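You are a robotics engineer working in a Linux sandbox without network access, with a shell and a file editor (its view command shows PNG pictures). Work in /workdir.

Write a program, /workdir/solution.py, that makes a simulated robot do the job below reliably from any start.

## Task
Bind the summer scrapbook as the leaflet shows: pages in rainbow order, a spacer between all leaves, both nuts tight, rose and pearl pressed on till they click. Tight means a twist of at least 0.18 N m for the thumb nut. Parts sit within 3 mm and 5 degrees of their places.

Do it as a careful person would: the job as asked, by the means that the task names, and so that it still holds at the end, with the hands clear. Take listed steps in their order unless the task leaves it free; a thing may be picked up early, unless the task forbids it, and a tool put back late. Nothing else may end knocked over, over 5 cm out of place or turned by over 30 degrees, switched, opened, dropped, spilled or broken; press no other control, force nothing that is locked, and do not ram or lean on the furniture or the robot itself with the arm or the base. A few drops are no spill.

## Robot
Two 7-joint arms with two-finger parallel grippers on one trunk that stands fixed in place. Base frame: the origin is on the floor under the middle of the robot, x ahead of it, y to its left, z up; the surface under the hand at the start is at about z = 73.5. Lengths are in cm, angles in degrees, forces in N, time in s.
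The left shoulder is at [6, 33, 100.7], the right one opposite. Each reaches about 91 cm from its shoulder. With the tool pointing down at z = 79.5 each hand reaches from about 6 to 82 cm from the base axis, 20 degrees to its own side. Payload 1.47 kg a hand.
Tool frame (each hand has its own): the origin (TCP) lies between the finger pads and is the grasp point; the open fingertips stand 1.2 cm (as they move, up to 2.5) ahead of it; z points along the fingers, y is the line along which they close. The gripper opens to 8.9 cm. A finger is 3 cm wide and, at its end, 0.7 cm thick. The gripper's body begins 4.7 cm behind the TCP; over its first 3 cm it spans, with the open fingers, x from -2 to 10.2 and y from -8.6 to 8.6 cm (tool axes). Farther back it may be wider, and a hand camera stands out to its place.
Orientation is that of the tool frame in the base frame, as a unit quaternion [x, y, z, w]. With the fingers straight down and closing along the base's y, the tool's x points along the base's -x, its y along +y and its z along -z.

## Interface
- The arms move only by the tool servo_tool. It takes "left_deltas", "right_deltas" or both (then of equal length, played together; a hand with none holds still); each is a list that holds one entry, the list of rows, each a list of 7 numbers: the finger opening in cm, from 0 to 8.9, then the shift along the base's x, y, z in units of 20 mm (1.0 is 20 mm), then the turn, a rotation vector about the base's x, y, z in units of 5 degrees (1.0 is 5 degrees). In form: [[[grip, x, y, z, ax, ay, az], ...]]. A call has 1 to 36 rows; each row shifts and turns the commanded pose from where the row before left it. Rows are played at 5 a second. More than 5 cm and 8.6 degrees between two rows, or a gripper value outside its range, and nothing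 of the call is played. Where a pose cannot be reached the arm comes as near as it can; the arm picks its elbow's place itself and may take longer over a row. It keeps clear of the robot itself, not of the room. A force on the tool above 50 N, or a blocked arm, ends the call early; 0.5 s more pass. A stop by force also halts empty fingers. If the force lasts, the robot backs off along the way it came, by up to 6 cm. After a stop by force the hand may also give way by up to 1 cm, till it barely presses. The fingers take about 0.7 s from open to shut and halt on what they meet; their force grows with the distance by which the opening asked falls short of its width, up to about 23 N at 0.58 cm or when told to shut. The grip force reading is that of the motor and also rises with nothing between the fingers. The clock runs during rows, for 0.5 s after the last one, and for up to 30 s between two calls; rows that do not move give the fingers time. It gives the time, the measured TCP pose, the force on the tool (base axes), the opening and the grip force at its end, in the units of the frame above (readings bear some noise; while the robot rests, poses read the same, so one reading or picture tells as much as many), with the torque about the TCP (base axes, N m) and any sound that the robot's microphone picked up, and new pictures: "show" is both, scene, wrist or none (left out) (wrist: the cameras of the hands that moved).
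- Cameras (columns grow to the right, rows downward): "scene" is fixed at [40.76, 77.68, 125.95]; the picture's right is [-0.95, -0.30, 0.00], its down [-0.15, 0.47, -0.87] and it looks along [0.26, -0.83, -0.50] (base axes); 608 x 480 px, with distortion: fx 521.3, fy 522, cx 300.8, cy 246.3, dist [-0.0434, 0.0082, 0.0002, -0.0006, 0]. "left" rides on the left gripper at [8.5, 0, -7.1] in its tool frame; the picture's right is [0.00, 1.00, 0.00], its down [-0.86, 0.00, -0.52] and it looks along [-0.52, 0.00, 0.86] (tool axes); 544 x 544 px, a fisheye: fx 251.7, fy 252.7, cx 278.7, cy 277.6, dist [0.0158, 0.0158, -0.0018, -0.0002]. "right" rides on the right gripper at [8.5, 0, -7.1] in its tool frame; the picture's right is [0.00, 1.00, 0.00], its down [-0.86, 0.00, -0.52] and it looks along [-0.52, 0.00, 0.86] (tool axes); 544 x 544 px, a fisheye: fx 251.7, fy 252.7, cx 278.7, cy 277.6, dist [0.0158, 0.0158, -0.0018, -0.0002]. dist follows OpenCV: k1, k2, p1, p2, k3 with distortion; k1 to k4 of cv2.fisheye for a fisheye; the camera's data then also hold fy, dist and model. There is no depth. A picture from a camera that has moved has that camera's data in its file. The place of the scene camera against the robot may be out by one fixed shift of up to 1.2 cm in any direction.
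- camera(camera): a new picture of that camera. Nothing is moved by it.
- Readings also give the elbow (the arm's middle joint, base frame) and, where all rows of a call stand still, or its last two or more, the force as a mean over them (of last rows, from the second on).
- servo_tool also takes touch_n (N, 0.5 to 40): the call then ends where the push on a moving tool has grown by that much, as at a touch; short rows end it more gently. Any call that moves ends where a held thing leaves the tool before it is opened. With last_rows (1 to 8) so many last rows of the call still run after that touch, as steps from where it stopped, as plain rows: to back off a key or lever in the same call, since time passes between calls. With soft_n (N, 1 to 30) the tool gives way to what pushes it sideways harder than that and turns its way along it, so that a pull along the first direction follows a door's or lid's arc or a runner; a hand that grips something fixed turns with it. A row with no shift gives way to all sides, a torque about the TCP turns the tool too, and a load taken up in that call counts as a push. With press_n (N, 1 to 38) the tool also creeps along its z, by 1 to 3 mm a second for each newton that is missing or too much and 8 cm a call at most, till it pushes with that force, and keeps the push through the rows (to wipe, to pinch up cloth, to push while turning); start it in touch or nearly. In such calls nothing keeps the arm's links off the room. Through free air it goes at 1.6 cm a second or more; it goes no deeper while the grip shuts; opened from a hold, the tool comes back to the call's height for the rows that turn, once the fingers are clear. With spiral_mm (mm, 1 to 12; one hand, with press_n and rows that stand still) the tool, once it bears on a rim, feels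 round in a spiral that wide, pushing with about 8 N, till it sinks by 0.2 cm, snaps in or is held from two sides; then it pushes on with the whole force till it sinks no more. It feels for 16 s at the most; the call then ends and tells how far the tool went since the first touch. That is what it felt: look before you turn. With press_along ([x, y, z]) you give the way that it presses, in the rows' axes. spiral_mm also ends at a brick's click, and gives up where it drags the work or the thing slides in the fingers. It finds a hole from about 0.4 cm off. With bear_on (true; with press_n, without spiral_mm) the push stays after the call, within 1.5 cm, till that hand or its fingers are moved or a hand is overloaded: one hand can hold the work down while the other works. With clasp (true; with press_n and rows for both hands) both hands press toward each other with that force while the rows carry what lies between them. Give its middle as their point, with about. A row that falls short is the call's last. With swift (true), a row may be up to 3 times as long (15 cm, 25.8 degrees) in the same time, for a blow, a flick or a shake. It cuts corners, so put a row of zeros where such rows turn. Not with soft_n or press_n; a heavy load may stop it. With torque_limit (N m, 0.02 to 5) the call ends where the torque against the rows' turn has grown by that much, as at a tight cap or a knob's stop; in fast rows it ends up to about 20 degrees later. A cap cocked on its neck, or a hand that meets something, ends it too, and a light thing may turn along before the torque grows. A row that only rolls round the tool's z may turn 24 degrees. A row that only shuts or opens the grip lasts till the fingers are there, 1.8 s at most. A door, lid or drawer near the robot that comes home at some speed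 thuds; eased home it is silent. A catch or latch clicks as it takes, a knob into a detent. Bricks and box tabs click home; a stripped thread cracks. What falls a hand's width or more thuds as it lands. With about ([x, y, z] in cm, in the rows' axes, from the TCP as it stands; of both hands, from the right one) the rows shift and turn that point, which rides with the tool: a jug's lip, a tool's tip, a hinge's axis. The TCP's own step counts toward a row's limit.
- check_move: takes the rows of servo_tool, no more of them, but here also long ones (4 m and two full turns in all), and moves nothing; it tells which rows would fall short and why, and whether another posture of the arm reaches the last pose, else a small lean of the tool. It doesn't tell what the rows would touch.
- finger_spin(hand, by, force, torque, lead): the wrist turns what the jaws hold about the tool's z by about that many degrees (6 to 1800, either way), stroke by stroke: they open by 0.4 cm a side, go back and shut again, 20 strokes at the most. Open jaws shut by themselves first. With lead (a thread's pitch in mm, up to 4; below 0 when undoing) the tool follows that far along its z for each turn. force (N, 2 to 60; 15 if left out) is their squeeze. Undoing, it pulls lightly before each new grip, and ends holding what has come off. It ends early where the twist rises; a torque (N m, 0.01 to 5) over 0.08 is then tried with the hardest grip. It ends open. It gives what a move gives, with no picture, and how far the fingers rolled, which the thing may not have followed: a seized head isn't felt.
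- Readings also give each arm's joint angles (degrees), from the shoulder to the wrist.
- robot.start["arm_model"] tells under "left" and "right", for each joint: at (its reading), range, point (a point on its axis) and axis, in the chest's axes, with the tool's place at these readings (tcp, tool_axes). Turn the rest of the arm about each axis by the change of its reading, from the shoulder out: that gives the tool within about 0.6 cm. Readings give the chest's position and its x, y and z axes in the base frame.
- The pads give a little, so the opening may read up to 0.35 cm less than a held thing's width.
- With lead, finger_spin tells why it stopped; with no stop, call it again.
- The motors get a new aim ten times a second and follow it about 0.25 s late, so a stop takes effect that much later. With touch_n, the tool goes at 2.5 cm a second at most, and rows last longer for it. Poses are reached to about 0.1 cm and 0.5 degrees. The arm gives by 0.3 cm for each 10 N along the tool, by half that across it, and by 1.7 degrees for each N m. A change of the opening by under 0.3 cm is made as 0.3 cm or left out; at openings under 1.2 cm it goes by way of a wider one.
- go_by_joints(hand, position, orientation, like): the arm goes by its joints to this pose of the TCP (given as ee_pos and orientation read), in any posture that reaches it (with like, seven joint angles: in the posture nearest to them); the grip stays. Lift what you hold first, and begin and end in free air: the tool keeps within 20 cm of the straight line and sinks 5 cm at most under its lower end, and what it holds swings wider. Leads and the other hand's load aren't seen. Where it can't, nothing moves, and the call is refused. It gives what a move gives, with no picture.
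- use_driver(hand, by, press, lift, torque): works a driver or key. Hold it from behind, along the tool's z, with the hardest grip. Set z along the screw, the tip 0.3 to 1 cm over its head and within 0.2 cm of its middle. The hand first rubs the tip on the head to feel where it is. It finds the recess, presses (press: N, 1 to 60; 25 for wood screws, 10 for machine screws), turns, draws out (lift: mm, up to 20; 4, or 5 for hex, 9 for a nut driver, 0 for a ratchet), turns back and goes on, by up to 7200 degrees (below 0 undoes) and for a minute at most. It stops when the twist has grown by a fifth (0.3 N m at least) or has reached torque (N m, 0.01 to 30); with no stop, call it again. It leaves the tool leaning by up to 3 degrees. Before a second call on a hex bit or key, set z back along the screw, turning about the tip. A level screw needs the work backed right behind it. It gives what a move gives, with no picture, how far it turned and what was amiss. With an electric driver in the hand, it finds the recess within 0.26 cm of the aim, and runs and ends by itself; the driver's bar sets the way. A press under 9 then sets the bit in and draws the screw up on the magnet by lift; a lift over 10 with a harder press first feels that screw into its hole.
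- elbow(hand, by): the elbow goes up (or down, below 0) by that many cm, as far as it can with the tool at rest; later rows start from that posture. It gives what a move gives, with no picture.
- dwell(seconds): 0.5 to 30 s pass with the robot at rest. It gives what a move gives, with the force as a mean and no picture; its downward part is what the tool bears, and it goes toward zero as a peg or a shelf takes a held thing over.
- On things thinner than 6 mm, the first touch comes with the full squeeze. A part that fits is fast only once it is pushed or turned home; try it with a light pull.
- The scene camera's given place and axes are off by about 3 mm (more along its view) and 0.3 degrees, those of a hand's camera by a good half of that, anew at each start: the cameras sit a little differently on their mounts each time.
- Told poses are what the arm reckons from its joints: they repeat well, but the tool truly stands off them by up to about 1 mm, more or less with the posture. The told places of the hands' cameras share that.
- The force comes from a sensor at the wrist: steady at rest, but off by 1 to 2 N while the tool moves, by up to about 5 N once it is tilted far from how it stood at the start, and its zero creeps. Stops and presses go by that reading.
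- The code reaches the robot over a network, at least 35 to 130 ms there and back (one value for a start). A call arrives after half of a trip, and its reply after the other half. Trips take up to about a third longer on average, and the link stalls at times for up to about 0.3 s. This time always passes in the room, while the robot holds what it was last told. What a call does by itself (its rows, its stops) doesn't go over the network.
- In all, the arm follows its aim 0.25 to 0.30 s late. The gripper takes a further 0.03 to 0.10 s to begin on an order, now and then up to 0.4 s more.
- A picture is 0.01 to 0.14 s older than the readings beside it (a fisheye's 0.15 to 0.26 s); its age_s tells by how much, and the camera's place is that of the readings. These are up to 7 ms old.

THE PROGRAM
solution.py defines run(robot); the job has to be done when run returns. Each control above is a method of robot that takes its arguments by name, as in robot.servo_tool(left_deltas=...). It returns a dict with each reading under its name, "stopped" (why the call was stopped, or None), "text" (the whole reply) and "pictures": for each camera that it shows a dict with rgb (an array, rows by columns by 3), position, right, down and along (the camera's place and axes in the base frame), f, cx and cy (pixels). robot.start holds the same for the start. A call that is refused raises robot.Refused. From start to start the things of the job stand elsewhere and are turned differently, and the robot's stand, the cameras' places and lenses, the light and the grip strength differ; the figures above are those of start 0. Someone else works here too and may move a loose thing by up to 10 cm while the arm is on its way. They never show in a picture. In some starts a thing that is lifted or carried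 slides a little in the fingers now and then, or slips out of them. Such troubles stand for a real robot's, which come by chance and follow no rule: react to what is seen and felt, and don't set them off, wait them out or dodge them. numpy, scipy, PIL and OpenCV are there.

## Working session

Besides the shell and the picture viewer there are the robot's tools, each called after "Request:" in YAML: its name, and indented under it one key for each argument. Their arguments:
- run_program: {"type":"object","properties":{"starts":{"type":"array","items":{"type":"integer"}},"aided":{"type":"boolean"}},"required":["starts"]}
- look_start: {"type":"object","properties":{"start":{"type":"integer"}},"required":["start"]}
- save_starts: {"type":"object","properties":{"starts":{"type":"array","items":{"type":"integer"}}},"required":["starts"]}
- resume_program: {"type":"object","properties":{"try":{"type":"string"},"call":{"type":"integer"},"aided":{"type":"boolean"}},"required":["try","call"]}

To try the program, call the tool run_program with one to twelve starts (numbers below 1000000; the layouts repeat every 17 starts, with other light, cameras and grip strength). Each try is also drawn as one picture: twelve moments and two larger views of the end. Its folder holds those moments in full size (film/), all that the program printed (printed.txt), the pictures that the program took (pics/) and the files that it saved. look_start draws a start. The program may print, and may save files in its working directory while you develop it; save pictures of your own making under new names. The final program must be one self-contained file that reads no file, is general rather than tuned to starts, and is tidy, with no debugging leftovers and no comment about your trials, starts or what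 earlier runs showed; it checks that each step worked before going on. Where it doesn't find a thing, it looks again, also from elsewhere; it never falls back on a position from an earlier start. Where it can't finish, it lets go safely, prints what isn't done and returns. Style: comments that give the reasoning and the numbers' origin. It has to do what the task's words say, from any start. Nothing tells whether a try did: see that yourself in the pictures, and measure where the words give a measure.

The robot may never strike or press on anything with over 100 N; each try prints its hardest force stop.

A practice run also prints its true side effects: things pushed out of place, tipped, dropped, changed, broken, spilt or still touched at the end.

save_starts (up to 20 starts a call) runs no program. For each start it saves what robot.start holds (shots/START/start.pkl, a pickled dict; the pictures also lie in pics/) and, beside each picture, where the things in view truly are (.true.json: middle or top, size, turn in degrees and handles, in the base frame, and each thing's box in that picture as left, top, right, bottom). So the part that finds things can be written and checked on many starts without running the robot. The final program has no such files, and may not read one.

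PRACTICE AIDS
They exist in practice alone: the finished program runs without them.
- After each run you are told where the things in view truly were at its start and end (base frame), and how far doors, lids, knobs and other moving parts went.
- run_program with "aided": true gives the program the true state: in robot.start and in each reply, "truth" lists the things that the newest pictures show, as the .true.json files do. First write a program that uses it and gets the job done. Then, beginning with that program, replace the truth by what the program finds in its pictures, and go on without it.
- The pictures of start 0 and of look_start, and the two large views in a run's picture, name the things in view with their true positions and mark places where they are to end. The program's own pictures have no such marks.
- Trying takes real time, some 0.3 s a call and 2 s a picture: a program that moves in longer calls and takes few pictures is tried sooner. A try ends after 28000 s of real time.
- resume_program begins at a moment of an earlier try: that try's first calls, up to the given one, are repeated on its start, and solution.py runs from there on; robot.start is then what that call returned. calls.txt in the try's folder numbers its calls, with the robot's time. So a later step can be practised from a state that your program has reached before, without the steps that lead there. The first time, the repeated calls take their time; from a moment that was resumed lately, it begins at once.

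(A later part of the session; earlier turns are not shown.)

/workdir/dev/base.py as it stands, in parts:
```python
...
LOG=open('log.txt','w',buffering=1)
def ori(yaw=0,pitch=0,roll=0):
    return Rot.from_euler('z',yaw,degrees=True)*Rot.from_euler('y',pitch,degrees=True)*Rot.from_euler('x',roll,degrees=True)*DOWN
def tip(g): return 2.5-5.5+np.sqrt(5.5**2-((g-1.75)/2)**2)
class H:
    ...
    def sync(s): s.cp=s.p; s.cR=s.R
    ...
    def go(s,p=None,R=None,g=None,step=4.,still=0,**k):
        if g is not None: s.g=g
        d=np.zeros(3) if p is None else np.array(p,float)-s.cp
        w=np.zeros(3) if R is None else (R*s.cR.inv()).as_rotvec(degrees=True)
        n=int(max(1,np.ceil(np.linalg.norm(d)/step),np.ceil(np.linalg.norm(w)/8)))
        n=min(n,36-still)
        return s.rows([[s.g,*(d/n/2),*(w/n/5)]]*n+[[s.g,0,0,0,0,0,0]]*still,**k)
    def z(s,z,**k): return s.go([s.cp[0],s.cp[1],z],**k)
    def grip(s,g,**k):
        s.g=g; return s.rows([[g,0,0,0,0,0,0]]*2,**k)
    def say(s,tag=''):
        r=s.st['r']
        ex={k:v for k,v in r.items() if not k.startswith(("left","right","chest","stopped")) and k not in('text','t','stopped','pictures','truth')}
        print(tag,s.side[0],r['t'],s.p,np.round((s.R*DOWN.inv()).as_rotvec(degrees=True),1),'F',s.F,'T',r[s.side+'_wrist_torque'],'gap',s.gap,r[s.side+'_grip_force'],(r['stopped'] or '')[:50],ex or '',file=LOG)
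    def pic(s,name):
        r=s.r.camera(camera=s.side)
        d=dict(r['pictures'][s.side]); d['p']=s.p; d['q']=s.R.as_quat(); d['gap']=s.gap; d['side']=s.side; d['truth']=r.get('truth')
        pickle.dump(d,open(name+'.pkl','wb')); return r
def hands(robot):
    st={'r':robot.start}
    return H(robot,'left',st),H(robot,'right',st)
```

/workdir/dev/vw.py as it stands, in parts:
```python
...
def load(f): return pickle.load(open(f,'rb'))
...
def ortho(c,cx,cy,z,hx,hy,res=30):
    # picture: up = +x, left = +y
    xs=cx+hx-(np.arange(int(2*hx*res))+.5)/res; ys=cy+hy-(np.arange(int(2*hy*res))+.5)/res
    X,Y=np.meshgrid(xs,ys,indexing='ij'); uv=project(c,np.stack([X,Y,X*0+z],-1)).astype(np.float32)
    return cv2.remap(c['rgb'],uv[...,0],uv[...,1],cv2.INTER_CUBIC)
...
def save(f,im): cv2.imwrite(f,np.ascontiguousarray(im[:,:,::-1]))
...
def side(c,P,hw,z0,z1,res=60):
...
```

```bash
cd /workdir; head -30 runs/008_start1/calls.txt | tr '\n' ';'; grep over runs/008_start1/log.txt | cut -c1-150 | head -4; cat dev/base.py > solution.py; cat >> solution.py <<'EOF'
def run(robot):
    L,R=hands(robot)
    L.g=1.0
    L.say('start')
    for i in range(10):
        L.z(L.cp[2]-.1,still=3); L.say('dn'); print(L.st['r']['left_mean force'],file=LOG)
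    for d in [(0.1,0),(0.1,0),(-.3,0),(-.1,0),(-.1,0),(.3,0.1),(0,.1),(0,.1),(0,-.4),(0,-.1),(0,.2)]:
        L.go(L.cp+[d[0],d[1],0],still=3); L.say('lat')
    L.z(77,step=.3,touch_n=8); L.say('seat')
    L.pic('seat')
    L.grip(2.4); L.z(87); 
    L.go([53.5,32.6,85]); 
    r=L.go([66.3,-2.5,85]); print(r['text'],file=LOG)
    r=robot.check_move(left_deltas=[[[2.4,0,-2,0,0,0,0]]]); print(r['text'],file=LOG)
    R.go([40,-45,100])
    r=L.go([66.3,-2.5,85]); print(r['text'],file=LOG)
    r=L.go([66.3,-12.5,85]); print(r['text'],file=LOG)
    r=robot.check_move(left_deltas=[[[2.4,0,-2,0,0,0,0]]]); print(r,file=LOG)
EOF
```

```text
1 2.5 s servo_tool;2 2.6 s camera;3 3.7 s servo_tool;4 5.4 s servo_tool;5 7.5 s servo_tool;6 9.2 s servo_tool;7 11.5 s servo_tool;8 11.6 s camera;9 12.9 s servo_tool;10 13.1 s camera;11 14.8 s servo_tool;12 15.7 s servo_tool;13 17.0 s servo_tool;14 20.3 s servo_tool;15 20.5 s camera;16 21.6 s servo_tool;17 22.9 s servo_tool;18 24.4 s servo_tool;19 24.6 s camera;20 27.5 s servo_tool;21 29.8 s servo_tool;22 30.0 s camera;23 31.1 s servo_tool;24 33.0 s servo_tool;25 34.9 s servo_tool;26 36.6 s servo_tool;27 39.4 s servo_tool;28 39.5 s camera;29 40.5 s servo_tool;30 40.6 s camera;over l 12.9 [66.3   6.8  84.87] [0. 0. 0.] F [ 0.3 -0.1 -0.2] T [0.0, 0.04, 0.0] gap 1.59 18.2  
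over l 17.0 [66.39  6.89 84.87] [0. 0. 0.] F [0.  0.3 0. ] T [-0.05, 0.0, 0.0] gap 1.59 18.5  
over l 40.5 [65.41  0.36 85.04] [ 0.  -0.1 -0.5] F [ 0.3  0.3 -0.3] T [-0.05, 0.03, 0.0] gap 6.99 16.3  
over l 45.5 [65.53  0.35 84.43] [ 0.1 -0.1 -0.5] F [ 0.1  0.  -0.2] T [-0.01, 0.02, 0.0] gap 6.99 16.4  
```

Request:
resume_program:
  try: "008_start1"
  call: 14

```text
start 1: the program ran to its end; ended at 67 s after 32 calls; force stops 0; side effects: none; picture: runs/009_start1/film.png
truly, at the start (base frame, cm): spacer strip middle [67.5, 39.1, 75.5], turned -90.0 degrees; scrapbook page middle [53.5, 33.6, 75.7], turned -90.0 degrees; spacer strip middle [67.5, 35.5, 75.5], turned -90.0 degrees; scrapbook page middle [53.5, -15.4, 75.7], turned -90.0 degrees; spacer strip middle [67.5, 31.9, 75.5], turned -90.0 degrees; scrapbook page middle [53.5, 17.6, 75.7], turned -90.0 degrees; spacer strip middle [67.5, 28.3, 75.5], turned -90.0 degrees; scrapbook page middle [53.5, -31.4, 75.7], turned -90.0 degrees; spacer strip middle [67.5, -28.9, 75.5], turned -90.0 degrees; scrapbook page middle [53.0, 1.1, 75.7], turned -90.0 degrees; spacer strip middle [67.5, -32.5, 75.5], turned -90.0 degrees; scrapbook page middle [66.3, 17.6, 75.7], turned -90.0 degrees; spacer strip middle [67.5, -36.1, 75.5], turned -90.0 degrees; scrapbook front cover middle [66.3, -15.0, 75.9], turned -90.0 degrees; binding bar middle [67.5, -25.3, 75.4], turned -90.0 degrees; thumb nut middle [75.2, 33.0, 75.1], turned 68.0 degrees
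truly, at the end (base frame, cm): spacer strip middle [67.5, 39.1, 75.5], turned -90.0 degrees; scrapbook page middle [53.5, 33.6, 75.7], turned -90.0 degrees; spacer strip middle [67.5, 35.5, 75.5], turned -90.0 degrees; scrapbook page middle [53.5, -15.4, 75.7], turned -90.0 degrees; spacer strip middle [67.5, 31.9, 75.5], turned -90.0 degrees; scrapbook page middle [53.5, 17.6, 75.7], turned -90.0 degrees; spacer strip middle [66.4, 7.0, 75.1], turned -90.0 degrees; scrapbook page middle [53.5, -31.4, 75.7], turned -90.0 degrees; spacer strip middle [67.5, -28.9, 75.5], turned -90.0 degrees; scrapbook page middle [53.0, 1.1, 75.7], turned -90.0 degrees; spacer strip middle [67.5, -32.5, 75.5], turned -90.0 degrees; scrapbook page middle [66.3, 17.6, 75.7], turned -90.0 degrees; spacer strip middle [67.5, -36.1, 75.5], turned -90.0 degrees; scrapbook front cover middle [66.3, -15.0, 75.9], turned -90.0 degrees; binding bar middle [67.5, -25.3, 75.4], turned -90.0 degrees; thumb nut middle [75.2, 33.0, 75.1], turned 68.0 degrees
```

```bash
cd /workdir; cut -c1-420 runs/009_start1/log.txt | grep -v '^chest\|_force\|_torque\|_gap\|^\['
```

```text
start l 20.3 [66.38  6.9  83.7 ] [0.  0.  0.1] F [ 0.   0.1 -0.1] T [-0.01, 0.01, 0.0] gap 1.59 18.6  {'arm_model': {'left': {'at': [106.15, -42.44, -80.61, 104.7, -41.94, 85.34, -146.98], 'range': [[-175.0, 175.0], [-116.0, 118.0], [-175.0, 175.0], [-3.0, 181.0], [-175.0, 175.0], [-95.0, 178.0], [-175.0, 175.0]], 'point': [[6.0, 33.0, 0.0], [6.0, 33.0, 0.0], [11.5, 51.99, 21.62], [16.3, 49.94, 22.2], [48.16, 35.48, 
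dn l 21.8 [66.37  6.89 83.59] [0. 0. 0.] F [0.  0.  0.1] T [0.0, 0.0, 0.0] gap 1.59 18.4  
dn l 23.3 [66.38  6.89 83.57] [0.  0.  0.1] F [0.7 0.1 1.8] T [-0.01, 0.05, 0.0] gap 1.59 18.4  
dn l 24.8 [66.38  6.89 83.56] [0.  0.1 0.1] F [0.5 0.2 2.7] T [0.01, 0.1, 0.01] gap 1.59 18.3  
dn l 26.3 [66.38  6.88 83.56] [0.  0.1 0.1] F [0.1 0.6 4.2] T [0.02, 0.12, 0.0] gap 1.59 18.3  
dn l 27.8 [66.38  6.88 83.56] [0.  0.1 0.1] F [-0.4  1.   5.6] T [0.04, 0.14, -0.01] gap 1.59 18.0  
dn l 29.3 [66.39  6.87 83.56] [0.  0.1 0. ] F [-0.8  1.4  7. ] T [0.05, 0.17, -0.01] gap 1.59 17.8  
dn l 30.8 [66.4   6.86 83.56] [0.  0.1 0. ] F [-1.4  1.9  8.5] T [0.05, 0.17, -0.03] gap 1.59 18.3  
dn l 32.3 [66.41  6.86 83.56] [0. 0. 0.] F [-2.2  2.5  9.9] T [0.06, 0.18, -0.04] gap 1.59 18.0  
dn l 33.9 [66.45  6.87 83.54] [0. 0. 0.] F [-2.8  3.  11.5] T [0.08, 0.17, -0.04] gap 1.59 18.6  
dn l 35.4 [66.46  6.87 83.54] [ 0.  -0.1  0. ] F [-3.5  3.4 12.9] T [0.09, 0.16, -0.05] gap 1.59 18.5  
lat l 36.9 [66.49  6.87 83.54] [ 0.  -0.1  0. ] F [-5.8  3.8 13.4] T [0.12, 0.15, -0.03] gap 1.59 18.2  
lat l 38.4 [66.5   6.86 83.54] [ 0.  -0.1  0. ] F [-6.3  3.9 13.5] T [0.12, 0.13, -0.01] gap 1.59 18.3  
lat l 39.9 [66.48  6.87 83.53] [-0.1 -0.2  0.1] F [-0.4  1.3 11.7] T [0.05, 0.11, -0.03] gap 1.59 18.5  
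lat l 41.4 [66.47  6.88 83.53] [-0.2 -0.3  0.1] F [ 1.4  0.6 11.3] T [0.06, 0.1, -0.02] gap 1.59 18.3  
lat l 42.9 [66.44  6.88 83.53] [-0.2 -0.5  0.2] F [ 2.8  0.5 10.8] T [0.05, 0.06, -0.02] gap 1.59 18.0  
lat l 44.4 [66.46  6.88 83.53] [-0.1 -0.5  0.1] F [-2.4  1.2 11.9] T [0.07, 0.01, 0.01] gap 1.59 18.6  
lat l 46.0 [66.48  6.88 83.53] [-0.3 -0.5  0. ] F [-1.4 -0.1 11.5] T [0.03, 0.02, -0.01] gap 1.59 18.1  
lat l 47.5 [66.48  6.9  83.53] [-0.5 -0.5  0. ] F [-0.3 -1.6 11. ] T [-0.01, 0.03, 0.0] gap 1.59 18.1  
lat l 49.0 [66.48  6.87 83.52] [ 0.1 -0.3  0.1] F [-3.6  4.2 13.1] T [0.15, 0.01, -0.05] gap 1.59 18.6  
lat l 50.5 [66.49  6.85 83.52] [ 0.1 -0.3  0.1] F [-3.8  4.6 13.1] T [0.15, 0.04, -0.06] gap 1.59 17.9  
lat l 52.0 [66.49  6.86 83.52] [ 0.  -0.3  0.1] F [-4.5  3.4 12.9] T [0.12, 0.02, -0.01] gap 1.59 18.7  
seat l 53.5 [66.51  6.87 83.41] [-0.1 -0.3  0.1] F [-0.2  0.2 -0.3] T [-0.03, -0.02, 0.0] gap 1.59 16.1 stopped in row 4 (left hand): the force on the too 
t: 62.6
left_ee_pos: [65.13, 0.35, 84.98]
left_orientation: [-0.001, 1.0, 0.0, 0.0]
left_joint angles: [174.9, -77.9, -94.0, 60.4, -77.5, 92.5, -124.8]
left_elbow: [35.12, 30.29, 106.49]
left hand out of reach, approached as far as the arm can: row 10 (row 10: joint 1 at its end (1 is at the shoulder); short by 3.0 cm and 0.0 degrees)
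right_ee_pos: [42.36, -18.8, 106.17]
right_orientation: [0.001, 1.0, -0.001, 0.0]
right_joint angles: [82.1, -28.7, -47.9, 118.1, -21.1, 82.7, -139.1]
right_elbow: [8.41, -44.41, 128.08]
left joints allow a turn about the tool's z of: [50.0, -300.0]
left hand would fall short: row 1 (row 1: joint 1 at its end (1 is at the shoulder); short by 3.8 cm and 0.0 degrees; another posture of the arm reaches the last pose)
t: 65.9
left_ee_pos: [65.29, 0.21, 84.98]
left_orientation: [-0.001, 1.0, 0.0, -0.001]
left_joint angles: [175.7, -78.0, -94.2, 59.2, -77.5, 92.6, -125.1]
left_elbow: [35.11, 29.89, 106.39]
left hand out of reach, approached as far as the arm can: row 1 (row 1: joint 1 at its end (1 is at the shoulder); short by 2.9 cm and 0.0 degrees)
right_ee_pos: [39.99, -44.98, 100.0]
right_orientation: [0.001, 1.0, -0.001, 0.0]
right_joint angles: [59.3, -53.6, -56.6, 130.0, -42.3, 87.6, -160.5]
right_elbow: [-1.39, -53.99, 120.4]
left joints allow a turn about the tool's z of: [50.0, -300.0]
t: 66.8
left_ee_pos: [65.26, 0.17, 85.0]
left_orientation: [-0.001, 1.0, -0.001, -0.001]
left_joint angles: [175.6, -79.4, -91.6, 59.2, -80.0, 94.0, -124.9]
left_elbow: [35.11, 30.0, 105.88]
left hand out of reach, approached as far as the arm can: row 1 (row 1: joint 1 at its end (1 is at the shoulder); short by 3.1 cm and 0.0 degrees)
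right_ee_pos: [39.99, -44.98, 100.0]
right_orientation: [0.001, 1.0, -0.001, 0.0]
right_joint angles: [59.3, -53.6, -56.6, 130.0, -42.3, 87.6, -160.5]
right_elbow: [-1.39, -53.99, 120.4]
left joints allow a turn about the tool's z of: [50.0, -300.0]
{'stopped': None, 'text': 'left hand would fall short: row 1 (row 1: joint 1 at its end (1 is at the shoulder); short by 3.9 cm and 0.0 degrees; another posture of the arm reaches the last pose)', 'left hand would fall short': 'row 1 (row 1: joint 1 at its end (1 is at the shoulder); short by 3.9 cm and 0.0 degrees; another posture of the arm reaches the last pose)', 'pictures': {}}
```

```bash
cd /workdir; sed -i "s/'text','t','stopped','pictures','truth'/'text','t','stopped','pictures','truth','arm_model'/" dev/base.py; cat dev/base.py > solution.py; cat >> solution.py <<'EOF'
def run(robot):
    L,R=hands(robot)
    L.g=1.0
    def probe(z):
        c=L.cp.copy(); c[2]=z; L.go(c,step=.1,still=2,touch_n=5); L.say('at')
        c=L.cp.copy()
        for ax in (1,0,1):
            e=np.eye(3)[ax]; v=[]
            for s in (1,-1):
                L.go(c+e*s*.4,still=2); v.append(L.p[ax]); L.say('  lat')
            c[ax]=np.mean(v); L.go(c); print(ax,v,file=LOG)
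    probe(83.9); probe(82.5); probe(80)
    L.z(77,step=.3,touch_n=8); L.say('seat')
    L.pic('seat')
    L.grip(2.4); L.z(87); 
    L.go([45,25,100]); 
    for h,y,like in((L,25,[10,20,20,110,-10,70,-160]),(R,-25,[10,20,20,110,-10,70,-160])):
        try:
            r=robot.go_by_joints(hand=h.side,position=[45,y,100],orientation=[0,1,0,0],like=like); h.st['r']=r; h.sync(); h.say('gbj'); print(r[h.side+'_joint angles'],r[h.side+'_elbow'],file=LOG)
        except robot.Refused as e: print(e,file=LOG)
    for p in ([66.3,-2.5,87],[67,39,85],[53,33,85],[66.3,-2.5,87],[67,39,85],[53,33,85],[66.3,-5.5,87],[77,33,85],[66.3,-5.5,87]):
        r=L.go(p); print(p,L.p,r['left_joint angles'],r['left_elbow'],file=LOG)
EOF
```

```text
(no output)
```

Request:
resume_program:
  try: "008_start1"
  call: 14

```text
start 1: the program ran to its end; ended at 99 s after 46 calls; force stops 0; side effects: none; picture: runs/010_start1/film.png
truly, at the start (base frame, cm): spacer strip middle [67.5, 39.1, 75.5], turned -90.0 degrees; scrapbook page middle [53.5, 33.6, 75.7], turned -90.0 degrees; spacer strip middle [67.5, 35.5, 75.5], turned -90.0 degrees; scrapbook page middle [53.5, -15.4, 75.7], turned -90.0 degrees; spacer strip middle [67.5, 31.9, 75.5], turned -90.0 degrees; scrapbook page middle [53.5, 17.6, 75.7], turned -90.0 degrees; spacer strip middle [67.5, 28.3, 75.5], turned -90.0 degrees; scrapbook page middle [53.5, -31.4, 75.7], turned -90.0 degrees; spacer strip middle [67.5, -28.9, 75.5], turned -90.0 degrees; scrapbook page middle [53.0, 1.1, 75.7], turned -90.0 degrees; spacer strip middle [67.5, -32.5, 75.5], turned -90.0 degrees; scrapbook page middle [66.3, 17.6, 75.7], turned -90.0 degrees; spacer strip middle [67.5, -36.1, 75.5], turned -90.0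 degrees; scrapbook front cover middle [66.3, -15.0, 75.9], turned -90.0 degrees; binding bar middle [67.5, -25.3, 75.4], turned -90.0 degrees; thumb nut middle [75.2, 33.0, 75.1], turned 68.0 degrees
truly, at the end (base frame, cm): spacer strip middle [67.5, 39.1, 75.5], turned -90.0 degrees; scrapbook page middle [53.5, 33.6, 75.7], turned -90.0 degrees; spacer strip middle [67.5, 35.5, 75.5], turned -90.0 degrees; scrapbook page middle [53.5, -15.4, 75.7], turned -90.0 degrees; spacer strip middle [67.5, 31.9, 75.5], turned -90.0 degrees; scrapbook page middle [53.5, 17.6, 75.7], turned -90.0 degrees; spacer strip middle [66.3, 7.1, 75.1], turned -90.0 degrees; scrapbook page middle [53.5, -31.4, 75.7], turned -90.0 degrees; spacer strip middle [67.5, -28.9, 75.5], turned -90.0 degrees; scrapbook page middle [53.0, 1.1, 75.7], turned -90.0 degrees; spacer strip middle [67.5, -32.5, 75.5], turned -90.0 degrees; scrapbook page middle [66.3, 17.6, 75.7], turned -90.0 degrees; spacer strip middle [67.5, -36.1, 75.5], turned -90.0 degrees; scrapbook front cover middle [66.3, -15.0, 75.9], turned -90.0 degrees; binding bar middle [67.5, -25.3, 75.4], turned -90.0 degrees; thumb nut middle [75.2, 33.0, 75.1], turned 68.0 degrees
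```

```bash
cd /workdir; cut -c1-220 runs/010_start1/log.txt | sed 's/gap 1.59.*//'
```

```text
at l 22.0 [66.38  6.89 83.89] [0.  0.  0.1] F [ 0.1  0.  -0.1] T [0.0, 0.01, 0.0] 
  lat l 23.3 [66.45  7.25 83.97] [-0.1  0.   0. ] F [-0.8 -0.7 -0.2] T [-0.06, 0.01, -0.01] 
  lat l 24.6 [66.51  6.84 83.96] [0.5 0.1 0.1] F [-2.   5.5  2.7] T [0.08, 0.06, -0.13] 
1 [np.float64(7.25), np.float64(6.84)]
  lat l 26.8 [66.74  7.   83.96] [-0.1  0.1  0.1] F [-2.1 -0.4  1. ] T [-0.02, 0.05, 0.01] 
  lat l 28.1 [66.06  7.07 83.91] [ 0.  -0.2  0.1] F [2.1 0.5 1. ] T [-0.02, -0.08, 0.01] 
0 [np.float64(66.74), np.float64(66.06)]
  lat l 30.3 [66.46  7.41 83.94] [-0.1 -0.1  0.1] F [-0.2 -0.8  0.8] T [-0.07, -0.03, 0.01] 
  lat l 31.6 [66.48  6.85 83.91] [0.2 0.  0.1] F [-1.4  3.6  1.4] T [0.09, 0.03, -0.07] 
1 [np.float64(7.41), np.float64(6.85)]
at l 34.9 [66.47  7.14 83.58] [0.  0.  0.1] F [-0.1 -0.2  0.6] T [-0.01, -0.02, 0.0] 
  lat l 36.2 [66.42  7.5  83.62] [-0.1  0.   0. ] F [-0.3 -1.2  1.7] T [-0.05, -0.01, 0.01] 
  lat l 37.5 [66.45  6.85 83.51] [0.2 0.1 0. ] F [-1.   2.5  0.6] T [0.05, 0.0, -0.04] 
1 [np.float64(7.5), np.float64(6.85)]
  lat l 39.8 [66.79  7.07 83.6 ] [0.  0.2 0. ] F [-2.4 -0.1  1.2] T [-0.02, 0.14, 0.0] 
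  lat l 41.0 [66.17  7.23 83.61] [-0.1 -0.3  0. ] F [ 2.4 -0.8  0.9] T [-0.06, -0.12, -0.03] 
0 [np.float64(66.79), np.float64(66.17)]
  lat l 43.3 [66.44  7.54 83.61] [-0.1  0.   0. ] F [ 0.5 -1.1  1.9] T [-0.08, 0.0, -0.05] 
  lat l 44.5 [66.46  6.85 83.51] [0.1 0.  0.1] F [-0.7  2.6  0.4] T [0.05, -0.01, -0.01] 
1 [np.float64(7.54), np.float64(6.85)]
at l 47.0 [66.46  7.13 83.55] [ 0.  -0.1  0. ] F [0.  0.1 0.7] T [-0.05, 0.0, -0.01] 
  lat l 48.3 [66.46  7.52 83.62] [-0.1 -0.1  0.1] F [ 0.6 -1.1  1.5] T [-0.07, -0.06, 0.0] 
  lat l 49.6 [66.48  6.88 83.54] [0.1 0.  0. ] F [-1.   2.7  0.2] T [0.0, 0.0, -0.03] 
1 [np.float64(7.52), np.float64(6.88)]
  lat l 51.8 [66.61  7.13 83.63] [ 0.   0.6 -0.1] F [-5.5  0.5  2.5] T [-0.06, 0.23, 0.03] 
  lat l 53.1 [66.16  7.31 83.62] [-0.1 -0.5  0.1] F [ 2.8 -0.6  0.7] T [-0.1, -0.15, -0.01] 
0 [np.float64(66.61), np.float64(66.16)]
  lat l 55.3 [66.37  7.6  83.62] [-0.1 -0.1  0. ] F [-0.4 -1.5  2.2] T [-0.02, -0.06, -0.02] 
  lat l 56.6 [66.4   6.89 83.55] [0.1 0.  0.1] F [0.4 1.8 1.1] T [-0.05, -0.03, 0.0] 
1 [np.float64(7.6), np.float64(6.89)]
seat l 62.7 [66.4   7.15 77.55] [-0.2 -0.1  0. ] F [ 1.4 -3.6  0.5] T [-0.03, 0.04, -0.04] 
gbj l 70.3 [45.03 25.01 99.97] [ 0.   0.2 -0.2] F [-0.2  0.3  0. ] T [-0.05, -0.02, 0.0] gap 2.44 0.1  
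[14.9, -14.7, -3.0, 126.7, -0.8, 68.1, -167.9] [3.8, 33.91, 130.38]
gbj r 72.5 [ 44.99 -25.03  99.93] [-0.2  0.1 -0.1] F [0.2 0.  0. ] T [0.0, 0.03, -0.02] gap 8.87 0.1  
[14.9, -14.8, -2.9, 127.0, -1.0, 67.9, -167.5] [3.7, -33.91, 130.4]
[66.3, -2.5, 87] [66.4  -2.44 87.14] [28.2, 56.7, 5.0, 47.0, -4.3, 76.5, -148.2] [29.9, 19.7, 112.41]
[67, 39, 85] [66.97 38.83 84.99] [-24.9, 36.9, 25.1, 88.6, -17.4, 58.6, -175.2] [26.29, 39.99, 121.31]
[53, 33, 85] [52.98 32.89 84.99] [-31.0, 10.9, 31.8, 126.2, -8.2, 44.9, -174.0] [15.91, 35.8, 128.61]
[66.3, -2.5, 87] [66.32 -2.46 86.88] [18.6, 59.6, 28.4, 46.3, -24.8, 78.8, -140.9] [31.38, 21.8, 111.48]
[67, 39, 85] [66.96 38.97 85.01] [-27.6, 37.6, 28.6, 88.5, -19.9, 59.1, -173.9] [26.2, 40.8, 121.09]
[53, 33, 85] [52.92 32.95 84.94] [-35.3, 11.4, 36.2, 126.4, -9.7, 44.7, -172.9] [15.91, 36.2, 128.61]
[66.3, -5.5, 87] [66.28 -5.49 87.1 ] [27.3, 71.2, 27.6, 22.8, -26.1, 88.3, -142.1] [30.9, 17.4, 105.71]
[77, 33, 85] [76.89 32.87 85.06] [-10.2, 63.7, 27.6, 41.5, -25.0, 78.8, -171.9] [34.3, 35.61, 109.5]
[66.3, -5.5, 87] [66.28 -5.43 87.05] [27.3, 71.4, 27.7, 22.4, -26.2, 88.6, -142.4] [30.91, 17.4, 105.61]
```

```bash
cd /workdir; cat dev/base.py > solution.py; cat >> solution.py <<'EOF'
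def run(robot):
    L,R=hands(robot)
    T=robot.start['truth']
    bar=[t for t in T if t['name']=='binding bar'][0]['centre']; ox,oy=bar[0]-67.5,bar[1]+25.3
    for h,y in((L,33),(R,-33)):
        try:
            r=robot.go_by_joints(hand=h.side,position=[48,y,98],orientation=list(ori(180).as_quat()),like=[0,0,0,120,0,60,0]); h.st['r']=r; h.sync(); h.say('gbj'); print(r[h.side+'_joint angles'],r[h.side+'_elbow'],file=LOG)
        except robot.Refused as e: print(e,file=LOG)
    def look(h,n,x,y,z,yaw=180,pitch=0,roll=0):
        Rm=ori(yaw,pitch,roll); h.go(np.array([x+ox,y+oy,z])-Rm.apply([8.5,0,-7.1]),Rm,still=1); h.say(n); h.pic(n)
    look(L,'L_s0',70,32,104); look(L,'L_s1',70,10,104)
    look(L,'L_red',53.5,34,89); look(L,'L_yel',53.5,18,89); look(L,'L_vio',66.3,18,91); look(L,'L_sp',67.5,35.5,89); look(L,'L_nut',76.5,29,89)
    look(L,'L_c1',60,35,92,270); look(L,'L_c2',60,20,94,180,0,20);look(L,'L_c3',60,27,94,100,25)
    L.go([48,33,98],ori(180))
    look(R,'R_s0',70,-30,104); look(R,'R_s1',70,-8,104)
    look(R,'R_b0',66.3,4,93.5); look(R,'R_b1',70,0,93.5); look(R,'R_b2',66.3,3,93.5,270); look(R,'R_b3',66.3,11,93.5)
    look(R,'R_blu',53,1.5,93); look(R,'R_ora',53.5,-15,89); look(R,'R_gre',53.5,-31,89); look(R,'R_sp',67.5,-29,89); look(R,'R_cov',68,-15,89);look(R,'R_f0',78,-15,90);look(R,'R_f1',78,-33,90)
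    R.go([48,-33,98],ori(180))
EOF
```

```text
(no output)
```

Request:
run_program:
  starts: [0,14,11,3,6]
  aided: true

```text
start 0: the program ran to its end; ended at 63 s after 50 calls; force stops 0; side effects: none; picture: runs/011_start0/film.png
truly, at the start (base frame, cm): spacer strip middle [67.5, 34.1, 75.5], turned -90.0 degrees; scrapbook page middle [53.5, 28.6, 75.7], turned -90.0 degrees; spacer strip middle [67.5, 30.5, 75.5], turned -90.0 degrees; scrapbook page middle [53.5, -20.4, 75.7], turned -90.0 degrees; spacer strip middle [67.5, 26.9, 75.5], turned -90.0 degrees; scrapbook page middle [53.5, 12.6, 75.7], turned -90.0 degrees; spacer strip middle [67.5, 23.3, 75.5], turned -90.0 degrees; scrapbook page middle [53.5, -36.4, 75.7], turned -90.0 degrees; spacer strip middle [67.5, -33.9, 75.5], turned -90.0 degrees; scrapbook page middle [53.0, -3.9, 75.7], turned -90.0 degrees; spacer strip middle [67.5, -37.5, 75.5], turned -90.0 degrees; scrapbook page middle [66.3, 12.6, 75.7], turned -90.0 degrees; spacer strip middle [67.5, -41.1, 75.5], turned -90.0 degrees; scrapbook front cover middle [71.4, -19.0, 75.8], turned 1.0 degrees; binding bar middle [67.5, -30.3, 75.4], turned -90.0 degrees; thumb nut middle [76.5, 26.5, 75.1], turned -90.0 degrees
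truly, at the end (base frame, cm): spacer strip middle [67.5, 34.1, 75.5], turned -90.0 degrees; scrapbook page middle [53.5, 28.6, 75.7], turned -90.0 degrees; spacer strip middle [67.5, 30.5, 75.5], turned -90.0 degrees; scrapbook page middle [53.5, -20.4, 75.7], turned -90.0 degrees; spacer strip middle [67.5, 26.9, 75.5], turned -90.0 degrees; scrapbook page middle [53.5, 12.6, 75.7], turned -90.0 degrees; spacer strip middle [67.5, 23.3, 75.5], turned -90.0 degrees; scrapbook page middle [53.5, -36.4, 75.7], turned -90.0 degrees; spacer strip middle [67.5, -33.9, 75.5], turned -90.0 degrees; scrapbook page middle [53.0, -3.9, 75.7], turned -90.0 degrees; spacer strip middle [67.5, -37.5, 75.5], turned -90.0 degrees; scrapbook page middle [66.3, 12.6, 75.7], turned -90.0 degrees; spacer strip middle [67.5, -41.1, 75.5], turned -90.0 degrees; scrapbook front cover middle [71.4, -19.0, 75.8], turned 1.0 degrees; binding bar middle [67.5, -30.3, 75.4], turned -90.0 degrees; thumb nut middle [76.5, 26.5, 75.1], turned -90.0 degrees

start 14: the program ran to its end; ended at 61 s after 50 calls; force stops 0; side effects: none; picture: runs/011_start14/film.png
truly, at the start (base frame, cm): spacer strip middle [67.5, 29.1, 75.5], turned -90.0 degrees; scrapbook page middle [53.5, 23.6, 75.7], turned -90.0 degrees; spacer strip middle [67.5, 25.5, 75.5], turned -90.0 degrees; scrapbook page middle [53.5, -25.4, 75.7], turned -90.0 degrees; spacer strip middle [67.5, 21.9, 75.5], turned -90.0 degrees; scrapbook page middle [53.5, 7.6, 75.7], turned -90.0 degrees; spacer strip middle [67.5, 18.3, 75.5], turned -90.0 degrees; scrapbook page middle [53.5, -41.4, 75.7], turned -90.0 degrees; spacer strip middle [67.5, -38.9, 75.5], turned -90.0 degrees; scrapbook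 page middle [53.0, -8.9, 75.7], turned -90.0 degrees; spacer strip middle [67.5, -42.5, 75.5], turned -90.0 degrees; scrapbook page middle [66.3, 7.6, 75.7], turned -90.0 degrees; spacer strip middle [67.5, -46.1, 75.5], turned -90.0 degrees; scrapbook front cover middle [66.3, -25.0, 75.9], turned -90.0 degrees; binding bar middle [67.5, -35.3, 75.4], turned -90.0 degrees; thumb nut middle [76.5, 21.5, 75.1], turned -90.0 degrees
truly, at the end (base frame, cm): spacer strip middle [67.5, 29.1, 75.5], turned -90.0 degrees; scrapbook page middle [53.5, 23.6, 75.7], turned -90.0 degrees; spacer strip middle [67.5, 25.5, 75.5], turned -90.0 degrees; scrapbook page middle [53.5, -25.4, 75.7], turned -90.0 degrees; spacer strip middle [67.5, 21.9, 75.5], turned -90.0 degrees; scrapbook page middle [53.5, 7.6, 75.7], turned -90.0 degrees; spacer strip middle [67.5, 18.3, 75.5], turned -90.0 degrees; scrapbook page middle [53.5, -41.4, 75.7], turned -90.0 degrees; spacer strip middle [67.5, -38.9, 75.5], turned -90.0 degrees; scrapbook page middle [53.0, -8.9, 75.7], turned -90.0 degrees; spacer strip middle [67.5, -42.5, 75.5], turned -90.0 degrees; scrapbook page middle [66.3, 7.6, 75.7], turned -90.0 degrees; spacer strip middle [67.5, -46.1, 75.5], turned -90.0 degrees; scrapbook front cover middle [66.3, -25.0, 75.9], turned -90.0 degrees; binding bar middle [67.5, -35.3, 75.4], turned -90.0 degrees; thumb nut middle [76.5, 21.5, 75.1], turned -90.0 degrees

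start 11: the program ran to its end; ended at 66 s after 50 calls; force stops 0; side effects: none; picture: runs/011_start11/film.png
truly, at the start (base frame, cm): spacer strip middle [67.5, 24.1, 75.5], turned -90.0 degrees; scrapbook page middle [53.5, 18.6, 75.7], turned -90.0 degrees; spacer strip middle [67.5, 20.5, 75.5], turned -90.0 degrees; scrapbook page middle [53.5, -30.4, 75.7], turned -90.0 degrees; spacer strip middle [67.5, 16.9, 75.5], turned -90.0 degrees; scrapbook page middle [53.5, 2.6, 75.7], turned -90.0 degrees; spacer strip middle [67.5, 13.3, 75.5], turned -90.0 degrees; scrapbook page middle [53.5, -46.4, 75.7], turned -90.0 degrees; spacer strip middle [67.5, -43.9, 75.5], turned -90.0 degrees; scrapbook page middle [53.0, -13.9, 75.7], turned -90.0 degrees; spacer strip middle [67.5, -47.5, 75.5], turned -90.0 degrees; scrapbook page middle [66.3, 2.6, 75.7], turned -90.0 degrees; spacer strip middle [67.5, -51.1, 75.5], turned -90.0 degrees; scrapbook front cover middle [66.3, -30.0, 75.9], turned -90.0 degrees; binding bar middle [67.5, -40.3, 75.4], turned -90.0 degrees; thumb nut middle [76.5, 16.5, 75.1], turned -90.0 degrees
truly, at the end (base frame, cm): spacer strip middle [67.5, 24.1, 75.5], turned -90.0 degrees; scrapbook page middle [53.5, 18.6, 75.7], turned -90.0 degrees; spacer strip middle [67.5, 20.5, 75.5], turned -90.0 degrees; scrapbook page middle [53.5, -30.4, 75.7], turned -90.0 degrees; spacer strip middle [67.5, 16.9, 75.5], turned -90.0 degrees; scrapbook page middle [53.5, 2.6, 75.7], turned -90.0 degrees; spacer strip middle [67.5, 13.3, 75.5], turned -90.0 degrees; scrapbook page middle [53.5, -46.4, 75.7], turned -90.0 degrees; spacer strip middle [67.5, -43.9, 75.5], turned -90.0 degrees; scrapbook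 page middle [53.0, -13.9, 75.7], turned -90.0 degrees; spacer strip middle [67.5, -47.5, 75.5], turned -90.0 degrees; scrapbook page middle [66.3, 2.6, 75.7], turned -90.0 degrees; spacer strip middle [67.5, -51.1, 75.5], turned -90.0 degrees; scrapbook front cover middle [66.3, -30.0, 75.9], turned -90.0 degrees; binding bar middle [67.5, -40.3, 75.4], turned -90.0 degrees; thumb nut middle [76.5, 16.5, 75.1], turned -90.0 degrees

start 3: the program ran to its end; ended at 63 s after 50 calls; force stops 0; side effects: none; picture: runs/011_start3/film.png
truly, at the start (base frame, cm): spacer strip middle [67.5, 29.1, 75.5], turned -90.0 degrees; scrapbook page middle [53.5, 23.6, 75.7], turned -90.0 degrees; spacer strip middle [67.5, 25.5, 75.5], turned -90.0 degrees; scrapbook page middle [53.5, -25.4, 75.7], turned -90.0 degrees; spacer strip middle [67.5, 21.9, 75.5], turned -90.0 degrees; scrapbook page middle [53.5, 7.6, 75.7], turned -90.0 degrees; spacer strip middle [67.5, 18.3, 75.5], turned -90.0 degrees; scrapbook page middle [53.5, -41.4, 75.7], turned -90.0 degrees; spacer strip middle [67.5, -38.9, 75.5], turned -90.0 degrees; scrapbook page middle [53.0, -8.9, 75.7], turned -90.0 degrees; spacer strip middle [67.5, -42.5, 75.5], turned -90.0 degrees; scrapbook page middle [66.3, 7.6, 75.7], turned -90.0 degrees; spacer strip middle [67.5, -46.1, 75.5], turned -90.0 degrees; scrapbook front cover middle [66.3, -25.0, 75.9], turned -90.0 degrees; binding bar middle [67.5, -35.3, 75.4], turned -90.0 degrees; thumb nut middle [76.5, 21.5, 75.1], turned -90.0 degrees
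truly, at the end (base frame, cm): spacer strip middle [67.5, 29.1, 75.5], turned -90.0 degrees; scrapbook page middle [53.5, 23.6, 75.7], turned -90.0 degrees; spacer strip middle [67.5, 25.5, 75.5], turned -90.0 degrees; scrapbook page middle [53.5, -25.4, 75.7], turned -90.0 degrees; spacer strip middle [67.5, 21.9, 75.5], turned -90.0 degrees; scrapbook page middle [53.5, 7.6, 75.7], turned -90.0 degrees; spacer strip middle [67.5, 18.3, 75.5], turned -90.0 degrees; scrapbook page middle [53.5, -41.4, 75.7], turned -90.0 degrees; spacer strip middle [67.5, -38.9, 75.5], turned -90.0 degrees; scrapbook page middle [53.0, -8.9, 75.7], turned -90.0 degrees; spacer strip middle [67.5, -42.5, 75.5], turned -90.0 degrees; scrapbook page middle [66.3, 7.6, 75.7], turned -90.0 degrees; spacer strip middle [67.5, -46.1, 75.5], turned -90.0 degrees; scrapbook front cover middle [66.3, -25.0, 75.9], turned -90.0 degrees; binding bar middle [67.5, -35.3, 75.4], turned -90.0 degrees; thumb nut middle [76.5, 21.5, 75.1], turned -90.0 degrees

start 6: the program ran to its end; ended at 65 s after 50 calls; force stops 0; side effects: none; picture: runs/011_start6/film.png
truly, at the start (base frame, cm): spacer strip middle [67.5, 19.1, 75.5], turned -90.0 degrees; scrapbook page middle [53.5, 13.6, 75.7], turned -90.0 degrees; spacer strip middle [67.5, 15.5, 75.5], turned -90.0 degrees; scrapbook page middle [53.5, -35.4, 75.7], turned -90.0 degrees; spacer strip middle [67.5, 11.9, 75.5], turned -90.0 degrees; scrapbook page middle [53.5, -2.4, 75.7], turned -90.0 degrees; spacer strip middle [67.5, 8.3, 75.5], turned -90.0 degrees; scrapbook page middle [53.5, -51.4, 75.7], turned -90.0 degrees; spacer strip middle [67.5, -48.9, 75.5], turned -90.0 degrees; scrapbook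 page middle [53.0, -18.9, 75.7], turned -90.0 degrees; spacer strip middle [67.5, -52.5, 75.5], turned -90.0 degrees; scrapbook page middle [66.3, -2.4, 75.7], turned -90.0 degrees; spacer strip middle [67.5, -56.1, 75.5], turned -90.0 degrees; scrapbook front cover middle [66.3, -35.0, 75.9], turned -90.0 degrees; binding bar middle [67.5, -45.3, 75.4], turned -90.0 degrees; thumb nut middle [76.5, 11.5, 75.1], turned -90.0 degrees
truly, at the end (base frame, cm): spacer strip middle [67.5, 19.1, 75.5], turned -90.0 degrees; scrapbook page middle [53.5, 13.6, 75.7], turned -90.0 degrees; spacer strip middle [67.5, 15.5, 75.5], turned -90.0 degrees; scrapbook page middle [53.5, -35.4, 75.7], turned -90.0 degrees; spacer strip middle [67.5, 11.9, 75.5], turned -90.0 degrees; scrapbook page middle [53.5, -2.4, 75.7], turned -90.0 degrees; spacer strip middle [67.5, 8.3, 75.5], turned -90.0 degrees; scrapbook page middle [53.5, -51.4, 75.7], turned -90.0 degrees; spacer strip middle [67.5, -48.9, 75.5], turned -90.0 degrees; scrapbook page middle [53.0, -18.9, 75.7], turned -90.0 degrees; spacer strip middle [67.5, -52.5, 75.5], turned -90.0 degrees; scrapbook page middle [66.3, -2.4, 75.7], turned -90.0 degrees; spacer strip middle [67.5, -56.1, 75.5], turned -90.0 degrees; scrapbook front cover middle [66.3, -35.0, 75.9], turned -90.0 degrees; binding bar middle [67.5, -45.3, 75.4], turned -90.0 degrees; thumb nut middle [76.5, 11.5, 75.1], turned -90.0 degrees
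```

```bash
cd /workdir; ls runs; head -5 runs/011*/log.txt | cut -c1-150
```

```text
002_start5
003_start1
004_start1
005_start1
006_start1
007_start1
008_start1
009_start1
010_start1
011_start0
011_start11
011_start14
011_start3
011_start6
==> runs/011_start0/log.txt <==
gbj l 3.6 [48.   33.01 97.97] [  0.4  -0.2 180. ] F [ 0.2 -0.2 -0.2] T [0.03, 0.03, 0.0] gap 8.87 0.1  
[0.6, -9.7, -0.5, 125.2, -0.2, 64.7, 0.1] [6.19, 33.01, 130.51]
gbj r 7.2 [ 48.02 -33.02  97.96] [   0.2    0.  -179.9] F [ 0.   0.  -0.1] T [-0.01, 0.0, 0.01] gap 8.87 0.1  
[0.8, -9.9, -0.8, 125.5, -0.1, 64.3, 0.0] [6.2, -33.08, 130.51]
L_s0 l 9.0 [61.48 26.96 96.88] [   0.4   -0.5 -180. ] F [ 0.   0.1 -0.5] T [-0.01, 0.01, 0.0] gap 8.87 0.0  

==> runs/011_start11/log.txt <==
gbj l 3.7 [48.02 33.09 97.99] [  -0.2    0.  -179.7] F [-0.2  0.  -0.1] T [0.0, -0.03, -0.01] gap 8.88 0.0  
[-0.7, -9.7, 0.5, 125.3, 0.2, 64.6, 0.0] [6.21, 33.0, 130.49]
gbj r 7.6 [ 48.   -32.98  98.  ] [  -0.2   -0.4 -179.8] F [ 0.3 -0.3 -0.2] T [0.04, 0.04, 0.0] gap 8.88 0.0  
[-1.9, -9.8, 1.9, 125.3, 0.1, 64.6, -0.2] [6.22, -32.8, 130.5]
L_s0 l 9.7 [61.48 16.94 96.88] [ -0.5  -0.2 179.7] F [ 0.  -0.1  0.5] T [0.01, -0.01, 0.01] gap 8.88 0.2  

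==> runs/011_start14/log.txt <==
gbj l 3.7 [47.96 33.05 97.97] [   0.2   -0.2 -179.8] F [ 0.1 -0.1 -0.3] T [0.02, 0.01, 0.0] gap 8.88 0.0  
[3.5, -10.0, -3.4, 125.7, -0.6, 64.2, 0.6] [6.11, 33.3, 130.51]
gbj r 7.2 [ 48.02 -32.98  97.97] [ -0.    0.2 180. ] F [0.1 0.  0. ] T [0.01, 0.01, 0.0] gap 8.88 0.0  
[0.6, -9.8, -0.5, 125.4, -0.2, 64.4, 0.2] [6.21, -33.0, 130.5]
L_s0 l 9.1 [61.59 21.95 96.93] [  0.2  -0.  179.5] F [ 0.1 -0.1 -0.1] T [0.0, 0.01, 0.0] gap 8.88 0.1  

==> runs/011_start3/log.txt <==
gbj l 3.8 [47.95 33.01 98.01] [   0.    -0.4 -179.9] F [ 0.  -0.4  0.2] T [0.06, 0.0, 0.0] gap 8.88 0.1  
[3.6, -10.0, -3.5, 125.5, -0.5, 64.4, 0.5] [6.09, 33.31, 130.49]
gbj r 7.3 [ 48.05 -32.98  97.94] [  0.2  -0.4 179.9] F [-0.1  0.  -0.1] T [-0.01, -0.02, 0.0] gap 8.88 0.0  
[0.8, -9.7, -0.9, 125.3, 0.1, 64.4, 0.0] [6.19, -33.11, 130.5]
L_s0 l 9.1 [61.54 22.01 96.86] [  0.4  -0.7 179.9] F [-0.2  0.   0. ] T [0.01, -0.02, 0.0] gap 8.88 0.1  

==> runs/011_start6/log.txt <==
gbj l 3.7 [48. 33. 98.] [   0.     0.  -179.9] F [-0.1 -0.3  0.1] T [0.05, -0.01, 0.01] gap 8.87 0.1  
[-3.9, -9.9, 3.7, 125.4, 0.7, 64.5, -0.5] [6.2, 32.69, 130.51]
gbj r 7.0 [ 48.01 -32.96  98.  ] [  0.4  -0.  179.8] F [-0.2 -0.2  0.3] T [0.03, -0.01, 0.01] gap 8.87 0.0  
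[3.4, -9.7, -3.1, 125.2, -0.6, 64.7, 0.7] [6.2, -33.29, 130.51]
L_s0 l 9.2 [61.48 12.02 96.88] [  0.2  -0.  180. ] F [-0.1 -0.3  0.6] T [0.04, -0.02, 0.0] gap 8.87 0.0  
```

```bash
cd /workdir
cd dev; python3 -c "
from vw import *
ims=[]
for s,oy in ((14,-10),(11,-15),(3,-10),(6,-20)):
    d='../runs/011_start%d/'%s
    ims+= [ortho(load(d+'L_s0.pkl'),66,oy+27,75.6,22,27,7),ortho(load(d+'R_s0.pkl'),66,oy-25,75.6,22,27,7),ortho(load(d+'R_b0.pkl'),66,oy+5,81.8,5.5,5.5,28),ortho(load(d+'R_f0.pkl'),76,oy-19,75.6,7.7,10,20)]
save('../tmp/a.png',np.vstack([np.hstack(ims[i:i+4]) for i in range(0,16,4)]))
"
```

```text
(no output)
```

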